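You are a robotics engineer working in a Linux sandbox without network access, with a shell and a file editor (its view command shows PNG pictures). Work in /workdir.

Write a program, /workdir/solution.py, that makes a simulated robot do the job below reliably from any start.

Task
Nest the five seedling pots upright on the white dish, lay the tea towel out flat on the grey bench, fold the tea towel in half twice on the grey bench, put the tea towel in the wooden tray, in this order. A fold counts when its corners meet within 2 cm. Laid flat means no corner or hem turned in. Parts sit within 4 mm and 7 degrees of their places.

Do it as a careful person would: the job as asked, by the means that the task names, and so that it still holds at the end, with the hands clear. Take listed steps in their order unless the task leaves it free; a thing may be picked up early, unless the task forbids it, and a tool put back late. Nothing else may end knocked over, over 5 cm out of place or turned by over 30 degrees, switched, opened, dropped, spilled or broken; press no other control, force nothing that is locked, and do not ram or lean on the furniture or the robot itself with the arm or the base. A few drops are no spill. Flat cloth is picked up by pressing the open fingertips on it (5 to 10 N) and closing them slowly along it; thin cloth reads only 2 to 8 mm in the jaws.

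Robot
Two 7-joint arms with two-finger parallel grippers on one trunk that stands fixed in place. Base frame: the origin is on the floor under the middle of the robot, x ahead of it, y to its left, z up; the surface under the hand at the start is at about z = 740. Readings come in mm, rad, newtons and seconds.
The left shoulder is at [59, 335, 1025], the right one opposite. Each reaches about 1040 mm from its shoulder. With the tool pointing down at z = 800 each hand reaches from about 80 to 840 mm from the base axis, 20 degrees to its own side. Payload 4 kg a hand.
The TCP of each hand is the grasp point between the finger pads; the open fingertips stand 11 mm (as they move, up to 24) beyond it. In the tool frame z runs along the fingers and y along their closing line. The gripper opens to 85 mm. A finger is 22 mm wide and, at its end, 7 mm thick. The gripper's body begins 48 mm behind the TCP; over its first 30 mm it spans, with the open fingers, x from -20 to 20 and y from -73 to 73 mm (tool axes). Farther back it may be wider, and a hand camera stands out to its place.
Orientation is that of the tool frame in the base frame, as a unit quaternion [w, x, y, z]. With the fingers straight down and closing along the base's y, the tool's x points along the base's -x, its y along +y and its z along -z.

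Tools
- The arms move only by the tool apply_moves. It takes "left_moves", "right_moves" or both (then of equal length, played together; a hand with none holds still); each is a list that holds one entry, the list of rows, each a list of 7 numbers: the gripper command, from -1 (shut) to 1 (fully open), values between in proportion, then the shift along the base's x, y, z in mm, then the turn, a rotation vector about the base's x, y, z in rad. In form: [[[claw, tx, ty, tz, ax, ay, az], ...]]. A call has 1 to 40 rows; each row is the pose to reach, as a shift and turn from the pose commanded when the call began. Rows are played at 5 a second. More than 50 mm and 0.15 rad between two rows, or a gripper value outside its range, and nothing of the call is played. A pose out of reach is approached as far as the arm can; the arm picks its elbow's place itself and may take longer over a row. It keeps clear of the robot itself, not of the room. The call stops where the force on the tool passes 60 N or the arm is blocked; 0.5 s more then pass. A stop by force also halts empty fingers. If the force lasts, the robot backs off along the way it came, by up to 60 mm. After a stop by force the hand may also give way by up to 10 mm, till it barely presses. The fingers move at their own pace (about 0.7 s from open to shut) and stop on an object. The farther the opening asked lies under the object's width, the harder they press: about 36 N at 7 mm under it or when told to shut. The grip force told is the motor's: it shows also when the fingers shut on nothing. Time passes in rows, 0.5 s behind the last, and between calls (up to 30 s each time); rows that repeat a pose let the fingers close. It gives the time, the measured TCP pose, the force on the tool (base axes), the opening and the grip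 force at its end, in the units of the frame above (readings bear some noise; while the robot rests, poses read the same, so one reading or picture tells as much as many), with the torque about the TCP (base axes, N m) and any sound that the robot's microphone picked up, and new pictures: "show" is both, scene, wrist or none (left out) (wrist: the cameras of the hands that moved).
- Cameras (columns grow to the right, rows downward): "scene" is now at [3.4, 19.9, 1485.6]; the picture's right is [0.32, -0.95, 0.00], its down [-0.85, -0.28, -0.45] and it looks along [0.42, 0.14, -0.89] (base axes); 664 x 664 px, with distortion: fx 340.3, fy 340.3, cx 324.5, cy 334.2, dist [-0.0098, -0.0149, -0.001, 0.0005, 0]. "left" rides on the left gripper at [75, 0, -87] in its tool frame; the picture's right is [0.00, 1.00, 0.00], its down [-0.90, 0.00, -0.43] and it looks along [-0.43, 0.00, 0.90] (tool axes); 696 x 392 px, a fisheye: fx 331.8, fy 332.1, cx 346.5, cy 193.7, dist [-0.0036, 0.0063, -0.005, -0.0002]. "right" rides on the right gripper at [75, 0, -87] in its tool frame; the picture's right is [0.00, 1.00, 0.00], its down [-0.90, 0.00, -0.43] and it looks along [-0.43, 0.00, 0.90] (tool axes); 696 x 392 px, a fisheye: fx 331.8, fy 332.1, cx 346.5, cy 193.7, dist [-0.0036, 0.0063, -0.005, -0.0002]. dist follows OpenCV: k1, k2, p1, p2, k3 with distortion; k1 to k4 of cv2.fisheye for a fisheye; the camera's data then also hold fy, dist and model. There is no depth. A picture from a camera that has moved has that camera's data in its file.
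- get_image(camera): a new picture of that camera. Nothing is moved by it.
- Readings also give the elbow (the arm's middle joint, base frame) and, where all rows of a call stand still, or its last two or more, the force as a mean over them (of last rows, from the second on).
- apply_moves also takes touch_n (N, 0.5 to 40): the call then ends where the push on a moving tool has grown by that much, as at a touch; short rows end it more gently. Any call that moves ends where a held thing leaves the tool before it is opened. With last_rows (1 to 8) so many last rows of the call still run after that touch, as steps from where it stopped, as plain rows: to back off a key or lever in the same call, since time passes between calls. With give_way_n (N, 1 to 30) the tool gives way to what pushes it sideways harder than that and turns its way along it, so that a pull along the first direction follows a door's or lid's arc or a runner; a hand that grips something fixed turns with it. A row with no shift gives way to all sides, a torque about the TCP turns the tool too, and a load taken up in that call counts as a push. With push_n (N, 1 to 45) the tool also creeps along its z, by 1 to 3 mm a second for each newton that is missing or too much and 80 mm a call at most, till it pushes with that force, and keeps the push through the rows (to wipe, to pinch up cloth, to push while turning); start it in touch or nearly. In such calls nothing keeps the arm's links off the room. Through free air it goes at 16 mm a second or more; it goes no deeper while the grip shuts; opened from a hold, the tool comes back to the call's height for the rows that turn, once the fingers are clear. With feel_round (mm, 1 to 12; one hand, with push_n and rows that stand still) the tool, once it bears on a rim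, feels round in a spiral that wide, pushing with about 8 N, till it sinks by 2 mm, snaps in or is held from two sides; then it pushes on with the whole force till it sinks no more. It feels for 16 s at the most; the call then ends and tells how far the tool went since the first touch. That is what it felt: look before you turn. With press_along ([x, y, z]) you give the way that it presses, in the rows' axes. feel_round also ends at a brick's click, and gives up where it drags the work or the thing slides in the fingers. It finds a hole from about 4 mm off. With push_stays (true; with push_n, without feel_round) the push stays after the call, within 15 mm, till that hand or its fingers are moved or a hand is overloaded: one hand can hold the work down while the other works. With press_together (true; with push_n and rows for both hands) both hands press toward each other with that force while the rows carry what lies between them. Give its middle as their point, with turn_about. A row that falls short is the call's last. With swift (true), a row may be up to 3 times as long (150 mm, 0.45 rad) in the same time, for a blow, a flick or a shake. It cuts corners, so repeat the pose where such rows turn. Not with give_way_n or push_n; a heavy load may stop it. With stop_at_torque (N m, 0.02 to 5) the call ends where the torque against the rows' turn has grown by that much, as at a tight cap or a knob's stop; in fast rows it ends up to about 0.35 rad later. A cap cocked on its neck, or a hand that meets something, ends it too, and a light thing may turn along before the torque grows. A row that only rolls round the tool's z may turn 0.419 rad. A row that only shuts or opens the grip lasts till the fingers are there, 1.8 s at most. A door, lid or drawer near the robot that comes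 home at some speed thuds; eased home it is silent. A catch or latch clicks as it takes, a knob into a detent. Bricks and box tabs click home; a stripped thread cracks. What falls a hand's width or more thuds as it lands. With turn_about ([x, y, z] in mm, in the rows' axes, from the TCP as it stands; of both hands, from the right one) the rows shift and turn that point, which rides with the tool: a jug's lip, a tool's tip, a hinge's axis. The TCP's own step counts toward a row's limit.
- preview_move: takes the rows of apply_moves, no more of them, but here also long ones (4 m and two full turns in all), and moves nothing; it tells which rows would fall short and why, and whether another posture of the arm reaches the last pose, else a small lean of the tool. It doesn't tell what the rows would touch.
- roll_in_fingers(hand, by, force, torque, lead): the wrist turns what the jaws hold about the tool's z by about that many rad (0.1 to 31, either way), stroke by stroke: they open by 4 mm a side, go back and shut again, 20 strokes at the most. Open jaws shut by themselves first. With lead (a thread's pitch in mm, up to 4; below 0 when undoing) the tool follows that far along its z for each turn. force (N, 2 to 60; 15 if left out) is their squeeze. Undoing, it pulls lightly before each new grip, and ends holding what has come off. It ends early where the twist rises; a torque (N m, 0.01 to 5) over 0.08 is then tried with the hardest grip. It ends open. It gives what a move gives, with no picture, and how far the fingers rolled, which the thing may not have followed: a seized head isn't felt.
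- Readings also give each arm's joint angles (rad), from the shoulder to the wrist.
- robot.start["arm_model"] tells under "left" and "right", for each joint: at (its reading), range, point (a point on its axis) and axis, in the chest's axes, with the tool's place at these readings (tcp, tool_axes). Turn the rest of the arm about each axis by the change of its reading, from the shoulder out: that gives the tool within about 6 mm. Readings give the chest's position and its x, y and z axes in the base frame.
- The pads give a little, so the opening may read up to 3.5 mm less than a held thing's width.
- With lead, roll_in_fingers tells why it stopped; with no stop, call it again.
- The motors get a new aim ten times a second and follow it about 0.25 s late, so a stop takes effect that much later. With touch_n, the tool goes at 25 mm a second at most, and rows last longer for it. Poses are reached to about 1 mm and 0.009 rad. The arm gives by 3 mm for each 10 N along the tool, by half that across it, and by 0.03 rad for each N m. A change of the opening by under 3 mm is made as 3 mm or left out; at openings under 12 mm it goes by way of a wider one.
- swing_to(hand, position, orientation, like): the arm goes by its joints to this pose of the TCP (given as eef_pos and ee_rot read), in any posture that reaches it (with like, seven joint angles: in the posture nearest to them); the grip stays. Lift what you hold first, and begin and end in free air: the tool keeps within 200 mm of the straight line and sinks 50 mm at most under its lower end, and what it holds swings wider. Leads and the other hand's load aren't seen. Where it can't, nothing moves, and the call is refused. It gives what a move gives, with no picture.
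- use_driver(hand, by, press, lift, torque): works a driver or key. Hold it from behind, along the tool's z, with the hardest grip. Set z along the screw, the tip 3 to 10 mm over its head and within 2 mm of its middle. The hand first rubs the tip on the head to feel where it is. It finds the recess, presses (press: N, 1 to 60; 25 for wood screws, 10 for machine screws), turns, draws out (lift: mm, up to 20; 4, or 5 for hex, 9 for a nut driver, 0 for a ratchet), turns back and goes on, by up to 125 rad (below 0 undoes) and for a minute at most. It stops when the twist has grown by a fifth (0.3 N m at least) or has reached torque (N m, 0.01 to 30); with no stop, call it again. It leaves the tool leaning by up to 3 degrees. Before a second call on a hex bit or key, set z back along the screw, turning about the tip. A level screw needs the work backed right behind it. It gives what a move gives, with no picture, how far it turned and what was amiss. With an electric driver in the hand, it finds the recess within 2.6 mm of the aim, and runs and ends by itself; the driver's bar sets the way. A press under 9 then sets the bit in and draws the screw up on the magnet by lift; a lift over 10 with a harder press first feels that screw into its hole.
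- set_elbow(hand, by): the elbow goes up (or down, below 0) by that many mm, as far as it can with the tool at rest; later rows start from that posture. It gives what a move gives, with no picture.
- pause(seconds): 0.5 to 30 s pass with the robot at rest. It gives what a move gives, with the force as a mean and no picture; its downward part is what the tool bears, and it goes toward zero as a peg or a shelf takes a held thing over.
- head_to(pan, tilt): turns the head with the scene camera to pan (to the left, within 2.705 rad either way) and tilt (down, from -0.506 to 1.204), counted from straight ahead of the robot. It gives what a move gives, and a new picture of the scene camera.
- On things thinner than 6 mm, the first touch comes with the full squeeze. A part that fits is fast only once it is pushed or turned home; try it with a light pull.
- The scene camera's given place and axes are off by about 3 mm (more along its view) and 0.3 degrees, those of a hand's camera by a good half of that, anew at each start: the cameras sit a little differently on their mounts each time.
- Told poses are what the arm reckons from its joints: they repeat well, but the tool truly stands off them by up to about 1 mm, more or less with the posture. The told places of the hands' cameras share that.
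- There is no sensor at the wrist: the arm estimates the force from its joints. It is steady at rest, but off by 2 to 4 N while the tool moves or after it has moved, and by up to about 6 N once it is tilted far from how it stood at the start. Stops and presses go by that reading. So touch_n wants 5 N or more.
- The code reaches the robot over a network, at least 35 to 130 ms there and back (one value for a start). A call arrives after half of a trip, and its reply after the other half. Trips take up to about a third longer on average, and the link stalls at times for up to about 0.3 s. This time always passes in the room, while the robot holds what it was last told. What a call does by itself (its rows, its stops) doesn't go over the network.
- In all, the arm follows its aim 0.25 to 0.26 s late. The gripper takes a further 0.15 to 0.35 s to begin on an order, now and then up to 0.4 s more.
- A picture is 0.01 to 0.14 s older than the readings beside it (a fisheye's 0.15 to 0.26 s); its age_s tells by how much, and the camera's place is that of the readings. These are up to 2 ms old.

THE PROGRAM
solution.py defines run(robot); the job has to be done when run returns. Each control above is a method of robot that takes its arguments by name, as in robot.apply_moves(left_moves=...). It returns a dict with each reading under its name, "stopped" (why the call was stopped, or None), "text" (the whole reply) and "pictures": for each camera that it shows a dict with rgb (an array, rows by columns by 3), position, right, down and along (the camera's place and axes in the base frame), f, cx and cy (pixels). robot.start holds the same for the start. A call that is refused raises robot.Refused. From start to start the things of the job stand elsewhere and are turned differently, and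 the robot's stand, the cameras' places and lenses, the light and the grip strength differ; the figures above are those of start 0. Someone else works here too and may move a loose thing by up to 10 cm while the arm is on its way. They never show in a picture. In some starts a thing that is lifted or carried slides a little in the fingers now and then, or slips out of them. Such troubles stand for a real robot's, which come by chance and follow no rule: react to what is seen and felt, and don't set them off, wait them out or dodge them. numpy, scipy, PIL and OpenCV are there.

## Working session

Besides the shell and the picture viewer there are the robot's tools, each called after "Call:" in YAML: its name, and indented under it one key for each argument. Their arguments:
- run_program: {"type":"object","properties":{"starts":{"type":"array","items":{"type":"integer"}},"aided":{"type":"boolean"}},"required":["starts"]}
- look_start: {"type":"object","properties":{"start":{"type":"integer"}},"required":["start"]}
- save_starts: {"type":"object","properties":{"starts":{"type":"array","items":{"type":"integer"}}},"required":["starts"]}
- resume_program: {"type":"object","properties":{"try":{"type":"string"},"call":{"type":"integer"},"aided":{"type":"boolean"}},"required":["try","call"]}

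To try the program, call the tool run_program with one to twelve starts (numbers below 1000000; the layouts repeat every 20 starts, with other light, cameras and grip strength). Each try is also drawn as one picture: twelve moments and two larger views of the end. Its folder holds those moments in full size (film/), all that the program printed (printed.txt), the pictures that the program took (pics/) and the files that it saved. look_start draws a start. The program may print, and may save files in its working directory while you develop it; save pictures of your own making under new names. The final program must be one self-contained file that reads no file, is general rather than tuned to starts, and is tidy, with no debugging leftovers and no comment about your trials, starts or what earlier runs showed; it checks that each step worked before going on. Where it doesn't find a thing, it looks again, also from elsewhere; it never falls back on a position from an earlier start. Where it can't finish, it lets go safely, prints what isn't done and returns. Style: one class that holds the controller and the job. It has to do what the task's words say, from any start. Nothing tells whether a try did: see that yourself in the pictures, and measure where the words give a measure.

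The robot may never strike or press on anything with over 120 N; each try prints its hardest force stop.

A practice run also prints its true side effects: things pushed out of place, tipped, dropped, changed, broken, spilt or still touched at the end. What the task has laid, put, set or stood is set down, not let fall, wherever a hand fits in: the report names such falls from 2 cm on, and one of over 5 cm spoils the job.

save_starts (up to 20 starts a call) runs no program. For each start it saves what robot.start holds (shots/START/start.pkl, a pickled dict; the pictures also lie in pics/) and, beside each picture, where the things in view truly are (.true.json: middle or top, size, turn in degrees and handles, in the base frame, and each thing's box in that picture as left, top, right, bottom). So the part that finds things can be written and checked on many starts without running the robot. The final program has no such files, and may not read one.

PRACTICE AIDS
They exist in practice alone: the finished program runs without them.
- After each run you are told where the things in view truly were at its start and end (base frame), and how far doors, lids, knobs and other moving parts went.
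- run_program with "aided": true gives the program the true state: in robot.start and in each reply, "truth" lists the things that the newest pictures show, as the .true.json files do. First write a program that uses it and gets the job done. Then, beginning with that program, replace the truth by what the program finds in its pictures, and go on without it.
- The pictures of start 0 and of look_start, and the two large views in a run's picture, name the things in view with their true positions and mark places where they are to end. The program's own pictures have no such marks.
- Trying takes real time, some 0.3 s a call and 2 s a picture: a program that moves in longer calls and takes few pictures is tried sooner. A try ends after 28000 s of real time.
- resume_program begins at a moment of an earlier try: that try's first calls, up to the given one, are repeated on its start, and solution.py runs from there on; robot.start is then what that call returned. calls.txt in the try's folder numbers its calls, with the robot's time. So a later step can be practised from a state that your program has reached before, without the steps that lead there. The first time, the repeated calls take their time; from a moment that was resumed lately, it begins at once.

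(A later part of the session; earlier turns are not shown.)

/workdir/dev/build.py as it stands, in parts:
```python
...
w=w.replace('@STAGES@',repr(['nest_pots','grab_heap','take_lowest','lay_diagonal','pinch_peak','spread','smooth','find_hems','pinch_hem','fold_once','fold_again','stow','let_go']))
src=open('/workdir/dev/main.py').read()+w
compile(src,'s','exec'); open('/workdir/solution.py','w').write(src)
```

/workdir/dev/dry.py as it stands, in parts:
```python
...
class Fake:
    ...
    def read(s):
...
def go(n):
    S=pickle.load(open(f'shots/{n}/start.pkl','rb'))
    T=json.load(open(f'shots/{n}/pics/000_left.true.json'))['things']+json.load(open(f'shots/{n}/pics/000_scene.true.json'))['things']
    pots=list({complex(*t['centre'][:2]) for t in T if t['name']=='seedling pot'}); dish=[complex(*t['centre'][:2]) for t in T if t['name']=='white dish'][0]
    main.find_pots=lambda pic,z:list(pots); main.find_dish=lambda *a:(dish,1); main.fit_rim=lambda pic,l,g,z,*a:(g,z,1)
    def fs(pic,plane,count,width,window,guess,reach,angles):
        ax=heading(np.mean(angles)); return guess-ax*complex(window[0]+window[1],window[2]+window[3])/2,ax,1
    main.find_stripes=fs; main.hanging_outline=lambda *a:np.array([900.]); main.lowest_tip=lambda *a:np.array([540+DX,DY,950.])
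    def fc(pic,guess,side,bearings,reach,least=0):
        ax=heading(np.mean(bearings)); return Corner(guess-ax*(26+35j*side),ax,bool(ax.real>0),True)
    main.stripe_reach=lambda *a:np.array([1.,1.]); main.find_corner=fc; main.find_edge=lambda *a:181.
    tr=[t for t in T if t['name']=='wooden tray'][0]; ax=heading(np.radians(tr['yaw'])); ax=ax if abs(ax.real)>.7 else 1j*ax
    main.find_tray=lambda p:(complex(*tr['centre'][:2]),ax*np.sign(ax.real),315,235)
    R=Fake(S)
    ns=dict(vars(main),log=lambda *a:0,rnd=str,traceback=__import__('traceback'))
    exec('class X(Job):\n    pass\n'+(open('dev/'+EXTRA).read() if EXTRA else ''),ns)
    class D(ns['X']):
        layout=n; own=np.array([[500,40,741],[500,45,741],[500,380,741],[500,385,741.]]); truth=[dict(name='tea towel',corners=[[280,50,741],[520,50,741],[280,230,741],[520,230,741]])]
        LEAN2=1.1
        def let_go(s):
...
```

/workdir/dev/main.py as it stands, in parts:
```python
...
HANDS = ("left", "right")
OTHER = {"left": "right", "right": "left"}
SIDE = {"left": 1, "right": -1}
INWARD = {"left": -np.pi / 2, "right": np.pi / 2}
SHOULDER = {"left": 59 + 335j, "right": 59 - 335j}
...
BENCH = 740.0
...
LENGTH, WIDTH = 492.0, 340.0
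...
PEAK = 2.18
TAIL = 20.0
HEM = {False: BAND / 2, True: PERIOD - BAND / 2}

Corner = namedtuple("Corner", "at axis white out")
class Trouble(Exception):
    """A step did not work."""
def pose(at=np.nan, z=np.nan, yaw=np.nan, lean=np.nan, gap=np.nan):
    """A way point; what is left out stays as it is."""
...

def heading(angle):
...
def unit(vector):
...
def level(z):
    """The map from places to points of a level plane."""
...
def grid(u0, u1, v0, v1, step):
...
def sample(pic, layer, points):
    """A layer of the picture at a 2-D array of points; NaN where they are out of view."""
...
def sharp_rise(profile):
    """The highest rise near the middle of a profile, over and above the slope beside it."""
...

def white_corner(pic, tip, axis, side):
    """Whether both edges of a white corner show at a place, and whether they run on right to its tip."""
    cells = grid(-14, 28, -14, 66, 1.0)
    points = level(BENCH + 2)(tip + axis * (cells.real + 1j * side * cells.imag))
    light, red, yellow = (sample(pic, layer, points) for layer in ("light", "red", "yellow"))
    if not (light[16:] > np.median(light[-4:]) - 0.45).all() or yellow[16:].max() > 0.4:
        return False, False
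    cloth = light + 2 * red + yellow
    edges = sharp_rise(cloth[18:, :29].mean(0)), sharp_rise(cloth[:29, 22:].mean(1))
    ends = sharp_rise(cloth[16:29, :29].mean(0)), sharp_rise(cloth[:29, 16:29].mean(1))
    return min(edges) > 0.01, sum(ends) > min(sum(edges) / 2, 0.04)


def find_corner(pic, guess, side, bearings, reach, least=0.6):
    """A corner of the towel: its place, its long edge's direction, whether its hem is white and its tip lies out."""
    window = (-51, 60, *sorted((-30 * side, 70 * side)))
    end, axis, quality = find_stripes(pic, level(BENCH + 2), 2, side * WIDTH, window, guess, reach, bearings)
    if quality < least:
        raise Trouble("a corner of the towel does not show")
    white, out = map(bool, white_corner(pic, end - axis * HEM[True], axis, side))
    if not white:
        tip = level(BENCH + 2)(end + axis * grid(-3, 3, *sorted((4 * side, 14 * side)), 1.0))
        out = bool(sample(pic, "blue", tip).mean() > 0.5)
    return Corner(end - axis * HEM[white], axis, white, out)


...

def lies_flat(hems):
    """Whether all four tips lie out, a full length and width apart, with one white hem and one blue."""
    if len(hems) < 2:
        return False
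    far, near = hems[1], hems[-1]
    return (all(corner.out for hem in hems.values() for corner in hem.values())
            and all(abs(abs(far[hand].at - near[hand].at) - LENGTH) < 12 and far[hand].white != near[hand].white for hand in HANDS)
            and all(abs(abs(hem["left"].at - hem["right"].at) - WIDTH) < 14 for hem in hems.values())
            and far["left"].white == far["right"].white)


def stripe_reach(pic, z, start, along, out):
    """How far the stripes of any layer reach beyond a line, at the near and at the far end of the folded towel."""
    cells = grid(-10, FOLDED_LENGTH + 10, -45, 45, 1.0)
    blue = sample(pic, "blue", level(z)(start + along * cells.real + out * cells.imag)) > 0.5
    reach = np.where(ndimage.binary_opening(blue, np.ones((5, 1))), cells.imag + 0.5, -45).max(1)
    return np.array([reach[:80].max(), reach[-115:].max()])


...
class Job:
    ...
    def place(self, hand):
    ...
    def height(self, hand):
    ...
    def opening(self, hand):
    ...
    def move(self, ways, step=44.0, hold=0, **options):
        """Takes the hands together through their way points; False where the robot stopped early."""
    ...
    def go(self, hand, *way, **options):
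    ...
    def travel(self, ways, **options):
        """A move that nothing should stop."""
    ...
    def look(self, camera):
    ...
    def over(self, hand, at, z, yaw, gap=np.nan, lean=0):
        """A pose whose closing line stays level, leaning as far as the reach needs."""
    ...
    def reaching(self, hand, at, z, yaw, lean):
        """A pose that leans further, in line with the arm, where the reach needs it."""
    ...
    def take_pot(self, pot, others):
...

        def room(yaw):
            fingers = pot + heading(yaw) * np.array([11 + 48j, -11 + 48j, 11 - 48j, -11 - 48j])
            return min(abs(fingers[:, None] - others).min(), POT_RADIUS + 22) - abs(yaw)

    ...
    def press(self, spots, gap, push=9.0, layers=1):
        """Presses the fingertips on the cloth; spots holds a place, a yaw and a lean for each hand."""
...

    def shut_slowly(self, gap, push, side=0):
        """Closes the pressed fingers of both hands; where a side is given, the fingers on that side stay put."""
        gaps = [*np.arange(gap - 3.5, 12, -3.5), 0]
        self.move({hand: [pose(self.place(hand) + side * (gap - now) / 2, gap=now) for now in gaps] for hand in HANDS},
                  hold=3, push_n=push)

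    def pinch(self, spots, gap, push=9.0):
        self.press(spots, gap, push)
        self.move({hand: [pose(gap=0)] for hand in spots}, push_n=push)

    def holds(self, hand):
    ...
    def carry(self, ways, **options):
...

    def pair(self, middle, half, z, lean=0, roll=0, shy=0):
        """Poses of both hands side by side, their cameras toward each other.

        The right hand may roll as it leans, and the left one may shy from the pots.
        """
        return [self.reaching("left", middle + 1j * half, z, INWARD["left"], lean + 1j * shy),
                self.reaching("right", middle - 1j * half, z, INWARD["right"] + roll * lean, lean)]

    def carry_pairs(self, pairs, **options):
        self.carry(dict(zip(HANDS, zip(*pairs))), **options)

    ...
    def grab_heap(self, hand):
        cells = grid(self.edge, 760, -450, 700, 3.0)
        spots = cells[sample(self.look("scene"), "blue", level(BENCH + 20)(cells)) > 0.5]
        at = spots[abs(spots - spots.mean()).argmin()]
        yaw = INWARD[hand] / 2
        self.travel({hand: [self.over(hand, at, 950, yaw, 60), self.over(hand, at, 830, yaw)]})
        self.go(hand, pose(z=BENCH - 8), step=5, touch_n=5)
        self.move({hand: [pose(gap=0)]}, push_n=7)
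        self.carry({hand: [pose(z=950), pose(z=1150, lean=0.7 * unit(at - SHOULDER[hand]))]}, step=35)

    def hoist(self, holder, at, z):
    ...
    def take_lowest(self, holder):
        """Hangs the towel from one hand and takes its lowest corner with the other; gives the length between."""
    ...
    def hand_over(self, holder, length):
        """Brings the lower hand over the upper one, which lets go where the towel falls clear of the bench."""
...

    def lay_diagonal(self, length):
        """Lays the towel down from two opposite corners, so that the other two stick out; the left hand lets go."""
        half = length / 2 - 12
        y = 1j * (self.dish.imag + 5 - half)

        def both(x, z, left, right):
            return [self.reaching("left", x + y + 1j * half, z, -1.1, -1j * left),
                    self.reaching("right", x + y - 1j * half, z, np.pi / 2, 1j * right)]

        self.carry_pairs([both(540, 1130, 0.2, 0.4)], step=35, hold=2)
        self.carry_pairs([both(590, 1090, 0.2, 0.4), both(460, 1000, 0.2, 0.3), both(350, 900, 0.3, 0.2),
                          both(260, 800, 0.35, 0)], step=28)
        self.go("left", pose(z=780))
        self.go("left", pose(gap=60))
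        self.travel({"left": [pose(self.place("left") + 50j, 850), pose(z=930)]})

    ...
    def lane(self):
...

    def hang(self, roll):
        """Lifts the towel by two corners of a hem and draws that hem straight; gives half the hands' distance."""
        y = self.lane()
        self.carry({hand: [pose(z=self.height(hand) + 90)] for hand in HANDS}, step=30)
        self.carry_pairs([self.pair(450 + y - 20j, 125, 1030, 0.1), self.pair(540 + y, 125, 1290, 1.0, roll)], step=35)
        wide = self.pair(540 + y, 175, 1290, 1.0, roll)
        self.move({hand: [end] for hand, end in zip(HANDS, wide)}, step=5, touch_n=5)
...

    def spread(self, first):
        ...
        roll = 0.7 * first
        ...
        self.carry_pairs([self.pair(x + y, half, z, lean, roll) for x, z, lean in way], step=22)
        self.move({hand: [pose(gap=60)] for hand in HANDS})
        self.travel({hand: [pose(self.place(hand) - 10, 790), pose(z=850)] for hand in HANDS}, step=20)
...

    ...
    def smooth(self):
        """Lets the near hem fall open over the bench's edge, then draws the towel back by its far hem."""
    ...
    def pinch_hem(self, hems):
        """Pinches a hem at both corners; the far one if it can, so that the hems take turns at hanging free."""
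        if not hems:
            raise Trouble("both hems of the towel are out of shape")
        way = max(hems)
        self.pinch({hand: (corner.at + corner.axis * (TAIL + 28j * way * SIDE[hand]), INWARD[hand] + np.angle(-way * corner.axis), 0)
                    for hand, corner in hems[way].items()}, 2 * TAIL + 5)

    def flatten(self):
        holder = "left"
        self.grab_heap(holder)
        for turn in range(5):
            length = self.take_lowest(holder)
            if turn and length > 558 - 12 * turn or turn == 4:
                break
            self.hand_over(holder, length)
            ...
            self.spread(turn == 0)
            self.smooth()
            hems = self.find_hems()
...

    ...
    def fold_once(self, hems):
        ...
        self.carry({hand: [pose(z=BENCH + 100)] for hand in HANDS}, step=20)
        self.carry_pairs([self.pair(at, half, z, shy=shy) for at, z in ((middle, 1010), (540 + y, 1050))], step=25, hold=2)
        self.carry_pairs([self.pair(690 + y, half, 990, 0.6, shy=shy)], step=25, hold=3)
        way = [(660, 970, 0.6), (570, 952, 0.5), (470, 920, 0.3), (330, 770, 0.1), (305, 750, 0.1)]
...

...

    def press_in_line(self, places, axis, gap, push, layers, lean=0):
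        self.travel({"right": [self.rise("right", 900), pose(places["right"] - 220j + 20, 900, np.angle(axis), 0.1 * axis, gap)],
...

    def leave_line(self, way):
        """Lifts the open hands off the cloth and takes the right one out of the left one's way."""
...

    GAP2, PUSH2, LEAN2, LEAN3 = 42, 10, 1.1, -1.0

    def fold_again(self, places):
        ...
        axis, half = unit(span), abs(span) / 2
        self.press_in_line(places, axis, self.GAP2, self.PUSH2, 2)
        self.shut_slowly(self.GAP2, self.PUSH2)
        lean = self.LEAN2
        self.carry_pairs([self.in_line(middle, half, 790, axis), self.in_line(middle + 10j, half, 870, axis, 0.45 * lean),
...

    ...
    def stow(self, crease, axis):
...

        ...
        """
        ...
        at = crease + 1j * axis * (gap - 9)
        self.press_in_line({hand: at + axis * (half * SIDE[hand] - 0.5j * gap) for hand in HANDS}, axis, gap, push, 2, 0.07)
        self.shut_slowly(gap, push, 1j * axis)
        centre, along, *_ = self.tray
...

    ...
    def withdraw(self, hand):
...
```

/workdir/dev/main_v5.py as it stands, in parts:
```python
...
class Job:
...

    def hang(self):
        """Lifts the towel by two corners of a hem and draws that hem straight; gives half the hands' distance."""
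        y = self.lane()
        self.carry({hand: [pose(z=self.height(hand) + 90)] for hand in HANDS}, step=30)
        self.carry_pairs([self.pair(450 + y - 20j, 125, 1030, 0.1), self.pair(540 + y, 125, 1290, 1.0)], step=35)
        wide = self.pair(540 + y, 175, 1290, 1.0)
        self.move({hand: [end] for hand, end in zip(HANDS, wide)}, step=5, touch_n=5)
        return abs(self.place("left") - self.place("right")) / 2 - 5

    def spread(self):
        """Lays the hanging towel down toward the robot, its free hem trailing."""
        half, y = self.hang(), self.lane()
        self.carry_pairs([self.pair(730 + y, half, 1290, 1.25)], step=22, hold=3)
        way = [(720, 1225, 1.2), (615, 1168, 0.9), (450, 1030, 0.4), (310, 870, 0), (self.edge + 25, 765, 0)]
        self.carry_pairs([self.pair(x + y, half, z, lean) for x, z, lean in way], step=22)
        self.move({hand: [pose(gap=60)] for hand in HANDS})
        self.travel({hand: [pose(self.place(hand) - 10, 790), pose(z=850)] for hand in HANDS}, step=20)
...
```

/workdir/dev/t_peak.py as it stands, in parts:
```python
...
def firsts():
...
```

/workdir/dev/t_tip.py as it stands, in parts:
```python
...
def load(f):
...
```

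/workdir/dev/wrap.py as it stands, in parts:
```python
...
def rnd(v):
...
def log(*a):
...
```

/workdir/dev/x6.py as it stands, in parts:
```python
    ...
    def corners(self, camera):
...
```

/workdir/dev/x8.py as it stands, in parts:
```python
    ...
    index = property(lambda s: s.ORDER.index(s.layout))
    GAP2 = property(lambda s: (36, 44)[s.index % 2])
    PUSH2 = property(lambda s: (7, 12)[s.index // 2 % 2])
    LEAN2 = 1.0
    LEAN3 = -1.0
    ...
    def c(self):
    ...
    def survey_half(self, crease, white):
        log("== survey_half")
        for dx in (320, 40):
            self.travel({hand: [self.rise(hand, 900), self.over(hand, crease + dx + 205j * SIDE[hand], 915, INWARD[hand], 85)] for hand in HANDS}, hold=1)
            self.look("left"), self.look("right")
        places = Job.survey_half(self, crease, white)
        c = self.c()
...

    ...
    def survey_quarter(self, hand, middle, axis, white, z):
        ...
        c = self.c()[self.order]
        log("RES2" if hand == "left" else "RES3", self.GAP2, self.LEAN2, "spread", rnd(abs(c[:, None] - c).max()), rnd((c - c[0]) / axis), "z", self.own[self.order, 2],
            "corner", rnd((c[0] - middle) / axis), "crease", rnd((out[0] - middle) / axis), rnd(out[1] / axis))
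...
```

View /tmp/a.png

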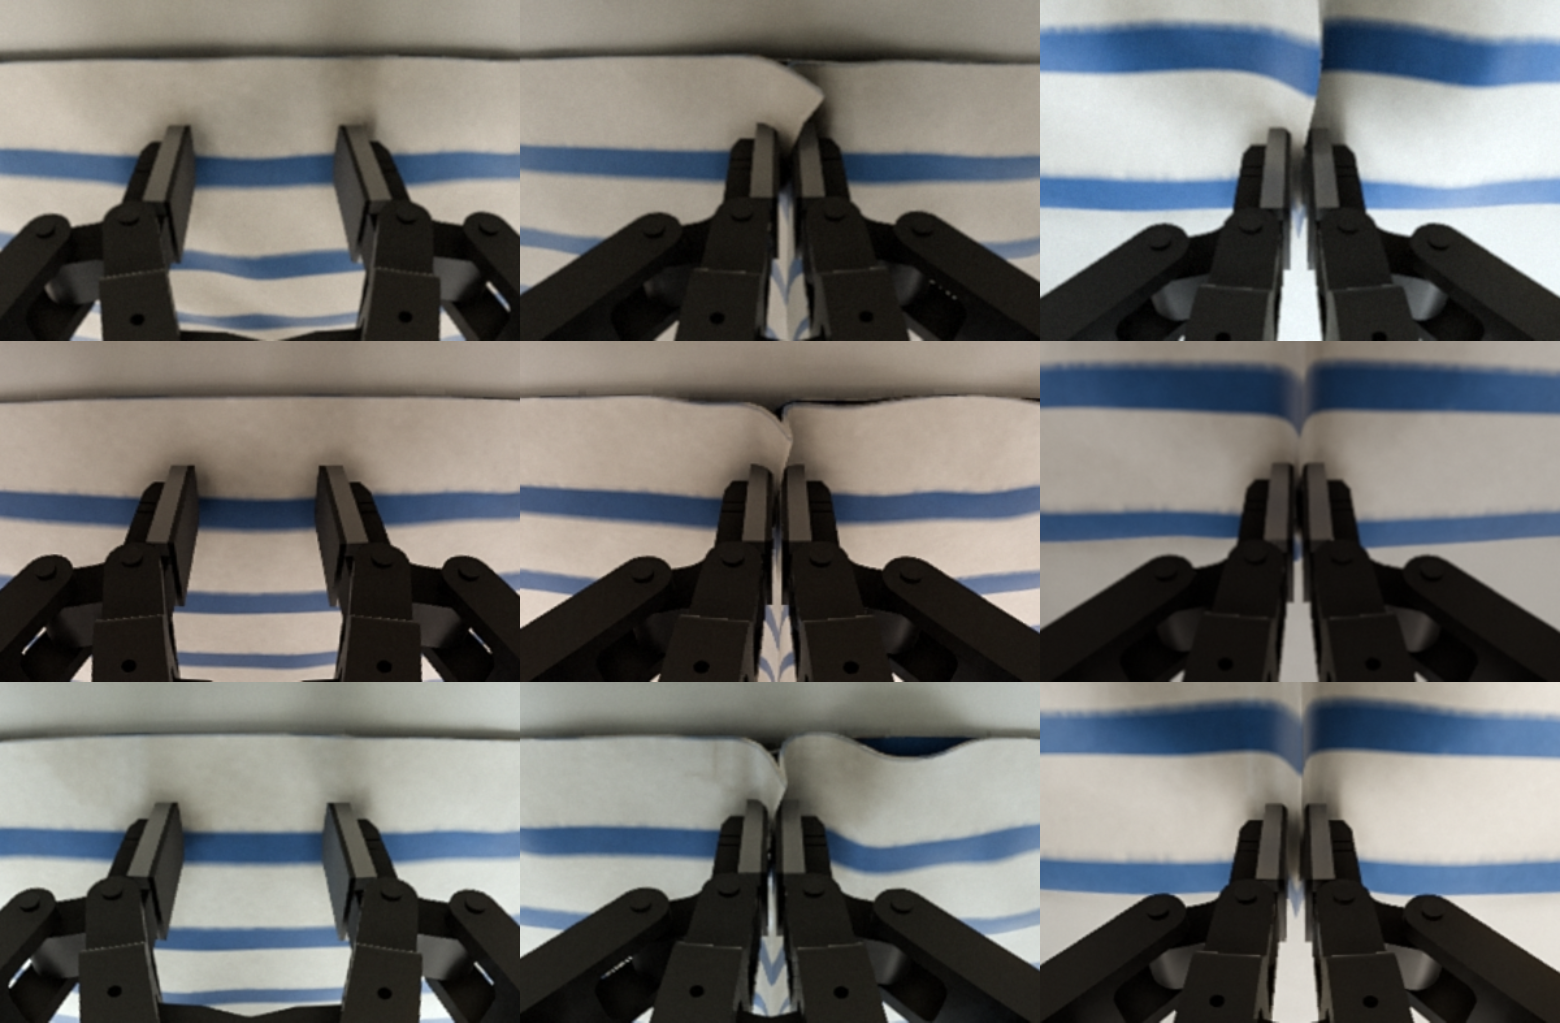

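```bash
cd /workdir && cp dev/main.py dev/main_v7.py && python - <<'E'
import re
p='dev/main.py'; s=open(p).read()
def rep(a,b,n=1):
    global s
    assert s.count(a)==n,(s.count(a),a)
    s=s.replace(a,b)
def between(a,b,new):
    global s
    i=s.index(a); j=s.index(b,i); s=s[:i]+new+s[j:]

between('def white_corner','def find_corner','''def white_corner(pic, tip, axis, side):
    """Whether both edges of a white corner show at a place, and whether they run on right to its tip.

    They are compared with the long edge between the first two stripes.
    """
    cells = grid(-14, 80, -14, 66, 1.0)
    points = level(BENCH + 2)(tip + axis * (cells.real + 1j * side * cells.imag))
    light, red, yellow = (sample(pic, layer, points) for layer in ("light", "red", "yellow"))
    if not (light[16:43] > np.median(light[39:43]) - 0.45).all() or yellow[16:43].max() > 0.4:
        return False, False
    cloth = light + 2 * red + yellow
    least = np.fmax(0.01, np.array([0.3, 0.2]) * sharp_rise(cloth[69:94, :29].mean(0)))
    edges = sharp_rise(cloth[18:43, :29].mean(0)), sharp_rise(cloth[:29, 22:].mean(1))
    ends = sharp_rise(cloth[16:29, :29].mean(0)), sharp_rise(cloth[:29, 16:29].mean(1))
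    return all(edges > least), sum(ends) > min(sum(edges) / 2, 0.04)


''')
between('def lies_flat','def stripe_reach','''def soundness(hem):
    """How many of three things hold for a hem: either tip lies out, and the two are a full width apart."""
    return hem["left"].out + hem["right"].out + int(abs(abs(hem["left"].at - hem["right"].at) - WIDTH) < 14)


def lies_flat(hems):
    """Whether both hems are sound and a full length apart, one white and one blue."""
    if sum(map(soundness, hems.values())) < 6:
        return False
    far, near = hems[1], hems[-1]
    return far["left"].white == far["right"].white and all(
        abs(abs(far[hand].at - near[hand].at) - LENGTH) < 12 and far[hand].white != near[hand].white for hand in HANDS)


''')
between('    def pair(self','    def carry_pairs','''    def pair(self, middle, half, z, lean=0, slope=0, shy=0):
        """Poses of both hands side by side, their cameras toward each other; the left one may shy from the pots."""
        step, rise = 1j * half * np.cos(slope), half * np.sin(slope)
        return [self.reaching("left", middle + step, z + rise, INWARD["left"], lean + 1j * shy),
                self.reaching("right", middle - step, z - rise, INWARD["right"], lean)]

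''')
rep('''        self.carry({hand: [pose(z=950), pose(z=1150, lean=0.7 * unit(at - SHOULDER[hand]))]}, step=35)
''','''        self.lift(hand)

    def lift(self, hand):
        self.carry({hand: [pose(z=950), pose(z=1150, lean=0.7 * unit(self.place(hand) - SHOULDER[hand]))]}, step=35)
''')
between('    def lay_diagonal','    def room','''    def take_diagonal(self):
        """Passes the towel from hand to hand till they hold opposite corners; gives the length between."""
        holder = "left"
        self.grab_heap(holder)
        for turn in range(5):
            length = self.take_lowest(holder)
            if turn and length > 558 - 12 * turn or turn == 4:
                return length
            self.hand_over(holder, length)
            holder = OTHER[holder]

    def lay_diagonal(self, length, free):
        """Lays the towel down from two opposite corners, so that the other two stick out; one hand lets go.

        Gives the places where the corners that share a hem with the left and the right one are expected.
        """
        half = length / 2 - 12
        y = 1j * (min(self.dish.imag + 5, {"left": 560, "right": 400}[free]) - half)

        def both(x, z, left, right):
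            return [self.reaching("left", x + y + 1j * half, z, -1.1, -1j * left),
                    self.reaching("right", x + y - 1j * half, z, np.pi / 2, 1j * right)]

        self.carry_pairs([both(540, 1130, 0.2, 0.4)], step=35, hold=2)
        self.carry_pairs([both(590, 1090, 0.2, 0.4), both(460, 1000, 0.2, 0.3), both(350, 900, 0.3, 0.2),
                          both(260, 800, 0.35, 0)], step=28)
        peaks = {hand: self.place(hand) + 250 * heading(SIDE[hand] * (np.pi / 2 - PEAK)) for hand in HANDS}
        self.go(free, pose(z=785))
        self.go(free, pose(gap=60))
        self.travel({free: [pose(self.place(free) + 50j * SIDE[free], 850), pose(z=930, gap=0)]})
        return peaks

    def pinch_peak(self, hand, peaks):
        """Pinches one of the corners that stick out; False where none of them shows."""
        self.travel({hand: [self.reaching(hand, peaks[OTHER[hand]] + 10, 950, SIDE[hand] * (PEAK - 1.5 * np.pi), 0)]}, hold=1)
        pic, found = self.look(hand), {}
        for name, guess in peaks.items():
            with suppress(Trouble):
                found[-SIDE[name]] = find_corner(pic, guess, -SIDE[name], -SIDE[name] * PEAK + np.arange(-8, 9) * 0.1, 130, 0.75)
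        if not found:
            return False
        way = max(found, key=lambda way: (found[way].out, way))
        corner, axis, *_ = found[way]
        self.pinch({hand: (corner + axis * (TAIL + 26j * way), np.angle(-axis) - way * np.pi / 2, 0)}, 2 * TAIL + 5)
        return self.holds(hand)

    def take_peak(self, hand, length, wanted):
        """Exchanges a hand's grip on the hanging towel for a neat one, on one of the wanted corners."""
        keeper = OTHER[hand]
        for attempt in range(4):
            if attempt:
                self.withdraw(hand)
                self.lift(keeper)
                length = self.take_lowest(keeper)
            peaks = self.lay_diagonal(length, hand)
            if self.pinch_peak(hand, {name: peaks[name] for name in wanted}):
                return
        raise Trouble("no corner of the towel sticks out")

''')
between('    def hang(self','        self.move({hand: [pose(gap=60)] for hand in HANDS})','''    def hang(self):
        """Lifts the towel by two corners of a hem and draws that hem straight; gives half the hands' distance."""
        y = self.lane()
        self.carry({hand: [pose(z=self.height(hand) + 90)] for hand in HANDS}, step=30)
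        self.carry_pairs([self.pair(450 + y - 20j, 125, 1030, 0.1), self.pair(540 + y, 125, 1290, 1.0)], step=35)
        wide = self.pair(540 + y, 175, 1290, 1.0)
        self.move({hand: [end] for hand, end in zip(HANDS, wide)}, step=5, touch_n=5)
        return abs(self.place("left") - self.place("right")) / 2 - 5

    def spread(self):
        """Lays the hanging towel down toward the robot, its free hem trailing."""
        half, y = self.hang(), self.lane()
        self.carry_pairs([self.pair(730 + y, half, 1290, 1.25)], step=22, hold=3)
        way = [(720, 1225, 1.2), (615, 1168, 0.9), (450, 1030, 0.4), (310, 870, 0), (self.edge + 25, 765, 0)]
        self.carry_pairs([self.pair(x + y, half, z, lean) for x, z, lean in way], step=22)
''')
rep('''"""Pinches a hem at both corners; the far one if it can, so that the hems take turns at hanging free."""''','''"""Pinches the sounder hem at both corners."""''')
rep('way = max(hems)\n','way = max(hems, key=lambda way: (soundness(hems[way]), way))\n')
between('        holder = "left"\n        self.grab_heap(holder)\n        for turn in range(5):\n            length = self.take_lowest(holder)\n            if turn and length > 558 - 12 * turn or turn == 4:\n                break','            self.smooth()','''        self.take_peak("left", self.take_diagonal(), HANDS)
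        self.withdraw("right")
        self.lift("left")
        self.take_peak("right", self.take_lowest("left"), ["left"])
        for turn in range(4):
            self.spread()
''')
rep('''((middle, 1010), (540 + y, 1050))], step=25, hold=2)
''','''((middle, 1010), (540 + y, 1050))], step=25)
        self.carry_pairs([self.pair(540 + y, half, 1050, slope=slope, shy=shy) for slope in SWAY], step=25, hold=2)
''')
rep('''TAIL = 20.0
''','''TAIL = 20.0
SWAY = (0.17, 0.34, 0.17, 0, -0.24, 0, 0.12, 0, -0.05, 0)
''')
between('    def press_in_line','    def leave_line','''    def enter_line(self, places, axis, gap, lean=0):
        """Brings the hands over two places, one behind the other; gives the spots at which to press."""
        self.travel({"right": [self.rise("right", 900), pose(places["right"] - 220j + 20, 900, np.angle(axis), 0.1 * axis, gap)],
                     "left": [self.rise("left", 900), pose(places["left"] + 20 * axis, 900, np.angle(axis), -0.1 * axis, gap)]})
        return {hand: (at, np.angle(axis), axis * (1j * lean - 0.1 * SIDE[hand])) for hand, at in places.items()}

''')
rep('''        self.press_in_line(places, axis, self.GAP2, self.PUSH2, 2)
        self.shut_slowly(self.GAP2, self.PUSH2)
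''','''        self.pinch_ridge(self.enter_line(places, axis, 44))
''')
rep('''    GAP2, PUSH2, LEAN2, LEAN3 = 42, 10, 1.1, -1.0
''','''    RIDGE, LEAN2, LEAN3 = 25, 1.0, -1.0

    def pinch_ridge(self, spots):
        """The right hand raises both layers at the crease, so that the left one finds a ridge in both."""
        self.pinch({"right": spots["right"]}, 44, layers=2)
        self.carry({"right": [pose(z=BENCH + 5 + self.RIDGE)]}, step=10)
        self.pinch({"left": spots["left"]}, 44, layers=2)
''')
rep('''    def pinch(self, spots, gap, push=9.0):
        self.press(spots, gap, push)
''','''    def pinch(self, spots, gap, push=9.0, layers=1):
        self.press(spots, gap, push, layers)
''')
rep('''        self.press_in_line({hand: at + axis * (half * SIDE[hand] - 0.5j * gap) for hand in HANDS}, axis, gap, push, 2, 0.07)
''','''        self.press(self.enter_line({hand: at + axis * (half * SIDE[hand] - 0.5j * gap) for hand in HANDS}, axis, gap, 0.07), gap, push, 2)
''')
rep('def shut_slowly(self, gap, push, side=0):','def shut_slowly(self, gap, push, side):')
rep('"""Closes the pressed fingers of both hands; where a side is given, the fingers on that side stay put."""','"""Closes the pressed fingers of both hands, while the fingers on one side stay put."""')
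open(p,'w').write(s)
E
python - <<'E'
import pickle
S=pickle.load(open('/workdir/shots/0/start.pkl','rb'))
for h in ('left','right'):
    m=S['arm_model'][h]
    print(h,[ (j['at'],j['range']) for j in (m['joints'] if isinstance(m,dict) and 'joints' in m else m)][:7])
E
```

```text
Traceback (most recent call last):
  File "<stdin>", line 5, in <module>
TypeError: string indices must be integers, not 'str'
```

```bash
cd /workdir && python - <<'E'
import pickle
S=pickle.load(open('/workdir/shots/0/start.pkl','rb'))
print(str(S['arm_model']['left'])[:900])
E
cat dev/geo.py | head -50
```

```text
{'at': [-0.11903, 0.52831, 0.60441, 1.39871, -0.30107, 1.30795, -2.40419], 'range': [[-3.05433, 3.05433], [-2.19911, 2.19911], [-3.05433, 3.05433], [0.03491, 2.53073], [-3.05433, 3.05433], [-2.04204, 2.04204], [-3.05433, 3.05433]], 'point': [[60.0, 330.0, -128.4], [59.4, 335.3, 0.0], [163.9, 354.3, 181.7], [272.9, 362.0, 361.6], [425.6, 492.5, 305.4], [501.4, 561.2, 277.8], [501.4, 561.0, 110.4]], 'axis': [[0.0, 0.0, -1.0], [-0.1187, 0.9929, 0.0], [0.5005, 0.0598, 0.8637], [-0.585, 0.7587, 0.2864], [0.7145, 0.6493, -0.2606], [-0.6725, 0.7401, 0.0002], [-0.0007, -0.0004, -1.0]], 'slides': [False, False, False, False, False, False, False], 'tcp': [501.3, 560.9, -31.7], 'tool_axes': [[-1.0, -0.0002, 0.0007], [-0.0002, 1.0, -0.0004], [-0.0007, -0.0004, -1.0]]}
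import numpy as np, cv2, pickle
from scipy.spatial.transform import Rotation as Rot

def project(pic, P):
    P = np.asarray(P, float)
    d = P - pic["position"]
    x, y, z = d @ pic["right"], d @ pic["down"], d @ pic["along"]
    k = pic["dist"]
    if pic["model"] == "fisheye":
        r = np.hypot(x, y) + 1e-9
        t = np.arctan2(r, z)
        s = t * (1 + k[0] * t**2 + k[1] * t**4 + k[2] * t**6 + k[3] * t**8) / r
        u, v = x * s, y * s
    else:
        z = np.maximum(z, 1e-3)
        a, b = x / z, y / z
        r2 = np.minimum(a * a + b * b, 2.5)
        s = 1 + k[0] * r2 + k[1] * r2**2 + k[4] * r2**3
        u = a * s + 2 * k[2] * a * b + k[3] * (r2 + 2 * a * a)
        v = b * s + k[2] * (r2 + 2 * b * b) + 2 * k[3] * a * b
    return np.stack([pic["f"] * u + pic["cx"], pic["fy"] * v + pic["cy"]], -1)

def ortho(pic, x0, x1, y0, y1, z=741, res=1.0):
    xs = np.arange(x1, x0, -res); ys = np.arange(y1, y0, -res)
    X, Y = np.meshgrid(xs, ys, indexing="ij")
    uv = project(pic, np.stack([X, Y, np.full_like(X, z)], -1)).astype(np.float32)
    return cv2.remap(pic["rgb"], uv[..., 0], uv[..., 1], cv2.INTER_CUBIC)

def load(f):
    return pickle.load(open(f, "rb"))

MODEL = load("/workdir/shots/0/start.pkl")["arm_model"]
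CHEST = np.array([0, 0, 1024.7])

def fk(h, q):
    m = MODEL[h]
    R, t = np.eye(3), np.zeros(3)
    pts, axes = [], []
    for p, a, q0, qi in zip(m["point"], m["axis"], m["at"], q):
        p, a = np.array(p), np.array(a)
        pts.append(R @ p + t + CHEST); axes.append(R @ a)
        Ri = Rot.from_rotvec(a * (qi - q0)).as_matrix()
        t = R @ (p - Ri @ p) + t
        R = R @ Ri
    return R @ m["tcp"] + t + CHEST, R @ np.array(m["tool_axes"]).T, np.array(pts), np.array(axes)

def ik(h, p, r, q, iters=60):
    q = np.array(q, float)
    lo, hi = np.array(MODEL[h]["range"]).T
    for _ in range(iters):
```

```bash
cd /workdir && cat dev/t_peak.py; python dev/t_peak.py 2>&1 | tail -40
```

```text
import sys,glob,pickle,os,re; sys.path.insert(0,'dev')
import numpy as np, cv2
from main import *
from multiprocessing import Pool
def firsts():
    out=[]
    for lg in sorted(glob.glob('runs/01[6-9]_*/log.txt')+glob.glob('runs/02*/log.txt')):
        p=0
        for l in open(lg):
            if l.startswith('== pinch_peak'): p=1
            m=re.match(r'\s+(s\d+_\w+_left)',l)
            if p and m: out.append(os.path.dirname(lg)+'/'+m[1]+'.pkl'); p=0
    return out
def one(f):
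    d=pickle.load(open(f,'rb')); t=[t for t in d['truth'] if t['name']=='tea towel']
    if not t: return None
    c=np.array(t[0]['own_corners']); cc=c[:,0]+1j*c[:,1]; R=complex(*d['state']['right_eef_pos'][:2])
    a=abs(cc-R).argmin(); b={0:3,3:0,1:2,2:1}[a]; k={0:1,1:0,3:2,2:3}[a]
    pic=with_layers(d['pic']); guess=R-250j*heading(PEAK); res=[]
    for idx,g,side,bear in((b,guess,1,PEAK),(k,guess+240j,-1,-PEAK)):
        window = (-51, 60, *sorted((-30 * side, 70 * side)))
        end,axis,q=find_stripes(pic,level(742),2,side*WIDTH,window,g,130,bear+np.arange(-8,9)*.1)
        w,o=white_corner(pic,end-axis*HEM[True],axis,side)
        res.append(f"q {q:.2f} err {np.round((end-axis*HEM[bool(w)]-cc[idx])/axis):>10} w {int(w)}/{int(idx in(1,2))} x {cc[idx].real:.0f} ang {np.angle(axis):.2f}")
    return f[5:25]+' R '+res[0]+' | L '+res[1]
if __name__=='__main__':
    with Pool(2) as p:
        for r in p.map(one,firsts()): print(r)
018_start2/s024_view R q 0.49 err   (-48-2j) w 0/0 x 362 ang 2.59 | L q 1.00 err    (-1-1j) w 1/1 x 432 ang -2.15
018_start2/s059_view R q 1.00 err     (3+2j) w 1/1 x 465 ang 2.18 | L q 1.00 err    (-0-7j) w 0/0 x 417 ang -2.13
018_start3/s024_view R q 1.00 err    (-0+0j) w 0/0 x 468 ang 2.24 | L q 0.77 err    (-1+1j) w 1/1 x 455 ang -2.20
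018_start4/s029_view R q 0.69 err        -1j w 1/1 x 411 ang 2.21 | L q 1.00 err     (1-2j) w 0/0 x 433 ang -2.07
018_start8/s028_view R q 1.00 err    (-1-3j) w 0/0 x 490 ang 2.05 | L q 0.76 err  (-10+25j) w 1/1 x 364 ang -1.10
018_start9/s025_view R q 0.87 err    (-2-2j) w 1/1 x 442 ang 2.17 | L q 1.00 err    (-0+1j) w 0/0 x 471 ang -2.30
019_start0/s024_view R q 1.00 err    (-1+0j) w 0/0 x 429 ang 2.17 | L q 1.00 err     (2+2j) w 1/1 x 470 ang -2.31
019_start10/s024_vie R q 1.00 err    (-4-1j) w 0/0 x 409 ang 2.09 | L q 1.00 err         2j w 1/1 x 456 ang -2.29
019_start11/s024_vie R q 0.37 err    (7-70j) w 0/0 x 367 ang 1.24 | L q 1.00 err     (2+1j) w 1/1 x 474 ang -2.21
019_start11/s042_vie R q 0.50 err (-103-62j) w 0/1 x 353 ang 0.96 | L q 0.89 err   (38+49j) w 1/0 x 425 ang -2.15
019_start12/s028_vie R q 0.99 err        -2j w 0/0 x 427 ang 2.15 | L q 1.00 err    (-2-0j) w 1/1 x 485 ang -2.30
019_start13/s036_vie R q 0.42 err   (29-16j) w 0/1 x 406 ang 2.04 | L q 1.00 err     (6+1j) w 0/0 x 455 ang -2.24
019_start15/s025_vie R q 0.50 err  (-33-45j) w 0/1 x 383 ang 2.44 | L q 1.00 err    (-1-0j) w 0/0 x 475 ang -2.22
019_start15/s052_vie R q 1.00 err    (-1-2j) w 0/0 x 405 ang 2.12 | L q 1.00 err    (-5+4j) w 1/1 x 427 ang -2.14
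019_start19/s024_vie R q 0.36 err  (-56-21j) w 0/0 x 366 ang 2.50 | L q 1.00 err         6j w 1/1 x 470 ang -2.24
019_start19/s042_vie R q 1.00 err    (-6-1j) w 1/1 x 503 ang 2.26 | L q 0.65 err         9j w 0/0 x 423 ang -2.20
019_start2/s024_view R q 0.97 err     (2-1j) w 0/0 x 408 ang 1.95 | L q 0.85 err    (-2-1j) w 1/1 x 442 ang -2.23
019_start3/s024_view R q 1.00 err    (-1-2j) w 0/0 x 417 ang 2.05 | L q 0.92 err    (-1+1j) w 1/1 x 415 ang -2.19
019_start4/s044_view R q 0.98 err    (-0+1j) w 1/1 x 420 ang 2.07 | L q 1.00 err   (-36-1j) w 1/0 x 480 ang -2.29
019_start8/s028_view R q 0.86 err    (-2-9j) w 0/0 x 372 ang 2.13 | L q 0.82 err    (-3+8j) w 1/1 x 397 ang -2.15
019_start8/s055_view R q 0.89 err  (-15-28j) w 0/0 x 397 ang 2.09 | L q 1.00 err    (-2+5j) w 1/1 x 440 ang -2.14
019_start9/s023_view R q 0.83 err    (1-28j) w 0/0 x 417 ang 2.23 | L q 0.49 err   (-15+6j) w 0/1 x 458 ang -2.23
020_start20/s024_vie R q 0.48 err   (-48-9j) w 0/0 x 371 ang 2.61 | L q 1.00 err    (-3-1j) w 1/1 x 459 ang -2.22
020_start20/s046_vie R q 1.00 err     (1-1j) w 1/1 x 458 ang 2.24 | L q 0.45 err   (44+65j) w 0/0 x 320 ang -1.93
020_start21/s024_vie R q 0.40 err  (-49-28j) w 0/0 x 339 ang 2.67 | L q 1.00 err    (-4+3j) w 1/1 x 420 ang -2.13
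020_start21/s042_vie R q 0.70 err    (-2-1j) w 1/1 x 456 ang 2.19 | L q 1.00 err    (-1+2j) w 0/0 x 485 ang -2.24
020_start22/s023_vie R q 0.92 err    (-0+3j) w 0/0 x 412 ang 2.54 | L q 1.00 err    (-5-0j) w 1/1 x 463 ang -2.23
020_start23/s037_vie R q 0.40 err  (-66-68j) w 0/0 x 375 ang 1.06 | L q 1.00 err     (2-1j) w 1/1 x 479 ang -2.21
020_start23/s056_vie R q 1.00 err     (3+2j) w 0/0 x 455 ang 2.21 | L q 1.00 err     (1-2j) w 1/1 x 480 ang -2.27
020_start24/s024_vie R q 0.47 err   (-14-1j) w 0/1 x 410 ang 2.21 | L q 1.00 err     (2+0j) w 0/0 x 475 ang -2.18
020_start24/s050_vie R q 0.38 err   (-1-71j) w 0/0 x 356 ang 1.33 | L q 1.00 err    (-0+3j) w 1/1 x 446 ang -2.05
020_start25/s029_vie R q 0.50 err   (-15+2j) w 0/1 x 442 ang 2.20 | L q 1.00 err         0j w 0/0 x 483 ang -2.29
020_start29/s043_vie R q 0.95 err   (-0-15j) w 1/1 x 485 ang 2.24 | L q 0.39 err (-133+175j) w 0/0 x 248 ang -1.13
020_start30/s036_vie R q 0.52 err  (-10-84j) w 0/1 x 331 ang 2.15 | L q 1.00 err     (1-1j) w 0/0 x 464 ang -2.05
020_start30/s055_vie R q 0.31 err   (-47-1j) w 0/0 x 387 ang 2.20 | L q 1.00 err    (36+0j) w 0/1 x 501 ang -2.14
020_start32/s030_vie R q 0.46 err   (-16-1j) w 0/1 x 403 ang 2.20 | L q 1.00 err     (2+2j) w 0/0 x 478 ang -2.17
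020_start33/s024_vie R q 1.00 err    (-4+0j) w 0/0 x 455 ang 2.22 | L q 0.50 err   (-11+6j) w 0/1 x 418 ang -2.15
020_start34/s024_vie R q 0.50 err   (-13+2j) w 0/1 x 437 ang 2.17 | L q 1.00 err     (2-1j) w 0/0 x 496 ang -2.29
020_start37/s029_vie R q 0.49 err   (-50+1j) w 0/0 x 390 ang 2.64 | L q 1.00 err    (-0+3j) w 1/1 x 443 ang -2.17
020_start37/s053_vie R q 0.78 err    (-4-4j) w 1/1 x 414 ang 2.02 | L q 0.82 err   (71+59j) w 0/0 x 397 ang -2.18
```

```bash
cd /workdir && python - <<'E'
p='dev/main.py'; s=open(p).read()
s=s.replace("np.arange(-8, 9) * 0.1, 130, 0.75)","np.arange(-6, 7) * 0.08, 130, 0.84)")
s=s.replace("(found[way].out, way))","(found[way].out, way * self.PREFER))")
s=s.replace("RIDGE, LEAN2, LEAN3 = 25, 1.0, -1.0","RIDGE, LEAN2, LEAN3, PREFER = 25, 1.0, -1.0, -1")
open(p,'w').write(s)
x=open('dev/x8.py').read()
x=x.replace('''    GAP2 = property(lambda s: (36, 44)[s.index % 2])
    PUSH2 = property(lambda s: (7, 12)[s.index // 2 % 2])
''','''    RIDGE = property(lambda s: (15, 35)[s.index % 2])
    PREFER = property(lambda s: (1, -1)[s.index // 2 % 2])
''').replace("self.GAP2, self.LEAN2","self.RIDGE, self.LEAN2").replace("> 250","> 300")
x=x.replace('''    def shut_slowly(self, gap, push, side=0):''','''    def pinch_ridge(self, spots):
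        self.look("left")
        before = self.c()[self.order]
        self.pinch({"right": spots["right"]}, 44, layers=2)
        self.carry({"right": [pose(z=BENCH + 5 + self.RIDGE)]}, step=10)
        at, yaw, lean = spots["left"]
        self.travel({"left": [self.over("left", at, 790, yaw, 44, lean)]}, hold=1)
        self.look("left")
        log("SHUT0", self.RIDGE, self.opening("right"), "moved", rnd(self.c()[self.order] - before))
        self.press({"left": spots["left"]}, 44, 9.0, 2)
        self.look("left")
        self.move({"left": [pose(gap=0)]}, push_n=9.0)
        self.look("left")
        log("SHUT1", self.RIDGE, self.opening("left"), "moved", rnd(self.c()[self.order] - before))

    def shut_slowly(self, gap, push, side):''')
x=x.replace('''        for dx in (320, 40):
            self.travel({hand: [self.rise(hand, 900), self.over(hand, crease + dx + 205j * SIDE[hand], 915, INWARD[hand], 85)] for hand in HANDS}, hold=1)
            self.look("left"), self.look("right")
''','''        self.travel({hand: [self.rise(hand, 880), self.reaching(hand, crease + 235 + 235j * SIDE[hand], 880 if hand == "left" else 820, INWARD[hand], -0.5j * SIDE[hand])] for hand in HANDS}, hold=1)
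        self.look("left"), self.look("right")
''')
open('dev/x9.py','w').write(x)
E
python dev/dry.py x9.py 8 19 0 2>&1 | tail -80
```

```text
Traceback (most recent call last):
  File "/workdir/dev/main.py", line 1087, in handle_towel
    return self.fold_and_stow()
           ~~~~~~~~~~~~~~~~~~^^
  File "/workdir/dev/main.py", line 1077, in fold_and_stow
    hems = self.flatten()
  File "/workdir/dev/dry.py", line 86, in flatten
    def flatten(s): R.stack=np.array([dish.real,dish.imag,850]); return Job.flatten(s)
                                                                        ~~~~~~~~~~~^^^
  File "/workdir/dev/main.py", line 913, in flatten
    self.take_peak("right", self.take_lowest("left"), ["left"])
    ~~~~~~~~~~~~~~^^^^^^^^^^^^^^^^^^^^^^^^^^^^^^^^^^^^^^^^^^^^^
  File "/workdir/dev/main.py", line 825, in take_peak
    if self.pinch_peak(hand, {name: peaks[name] for name in wanted}):
       ~~~~~~~~~~~~~~~^^^^^^^^^^^^^^^^^^^^^^^^^^^^^^^^^^^^^^^^^^^^^^
  File "/workdir/dev/main.py", line 813, in pinch_peak
    self.pinch({hand: (corner + axis * (TAIL + 26j * way), np.angle(-axis) - way * np.pi / 2, 0)}, 2 * TAIL + 5)
    ~~~~~~~~~~^^^^^^^^^^^^^^^^^^^^^^^^^^^^^^^^^^^^^^^^^^^^^^^^^^^^^^^^^^^^^^^^^^^^^^^^^^^^^^^^^^^^^^^^^^^^^^^^^^
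  File "/workdir/dev/main.py", line 679, in pinch
    self.press(spots, gap, push, layers)
    ~~~~~~~~~~^^^^^^^^^^^^^^^^^^^^^^^^^^
  File "/workdir/dev/main.py", line 662, in press
    self.travel({hand: [self.over(hand, at, touch + z, yaw, gap, lean) for z in (45, 5)]
                        ~~~~~~~~~^^^^^^^^^^^^^^^^^^^^^^^^^^^^^^^^^^^^^
  File "/workdir/dev/main.py", line 465, in over
    return pose(at, z, yaw, self.lean_for(hand, at, z, heading(yaw), lean), gap)
                            ~~~~~~~~~~~~~^^^^^^^^^^^^^^^^^^^^^^^^^^^^^^^^^
  File "/workdir/dev/main.py", line 461, in lean_for
    raise Trouble("a place is out of reach")
main.Trouble: a place is out of reach
Starting the towel again: a place is out of reach
```

```bash
cd /workdir && python - <<'E'
import sys,pickle,re,glob; sys.path.insert(0,'dev')
import numpy as np
from t_peak import firsts
from main import *
o=[]
for f in firsts():
    d=pickle.load(open(f,'rb')); t=[t for t in d['truth'] if t['name']=='tea towel']
    if not t: continue
    c=np.array(t[0]['own_corners']); cc=c[:,0]+1j*c[:,1]; R=complex(*d['state']['right_eef_pos'][:2])
    a=abs(cc-R).argmin(); b={0:3,3:0,1:2,2:1}[a]; k={0:1,1:0,3:2,2:3}[a]; l={0:2,2:0,1:3,3:1}[a]
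    L=open(f.rsplit('/',1)[0]+'/log.txt').read(); L=L[:L.index(f.rsplit('/',1)[1][:-4])]
    m=re.findall(r'lay_diagonal_\d+ \| l ([\d.]+[+-][\d.]+j) z8',L)[-1]
    o.append((np.round(cc[k]-complex(m)),np.round(cc[b]-R)))
o=np.array(o); print(o[:,0]); print(np.median(o.real,0),np.median(o.imag,0))
import json
for n in range(20):
    T=json.load(open(f'shots/{n}/pics/000_left.true.json'))['things']+json.load(open(f'shots/{n}/pics/000_scene.true.json'))['things']
    tr=[t for t in T if t['name']=='wooden tray'][0]; ax=heading(np.radians(tr['yaw'])); ax=ax if abs(ax.real)>.7 else 1j*ax; ax*=np.sign(ax.real)
    c=complex(*tr['centre'][:2]); print(n,np.round(c),round(np.angle(ax),2),np.round(c+ax*(157+117j)),np.round(c+ax*(-157+117j)))
E
```

```text
Traceback (most recent call last):
  File "<stdin>", line 12, in <module>
IndexError: list index out of range
```

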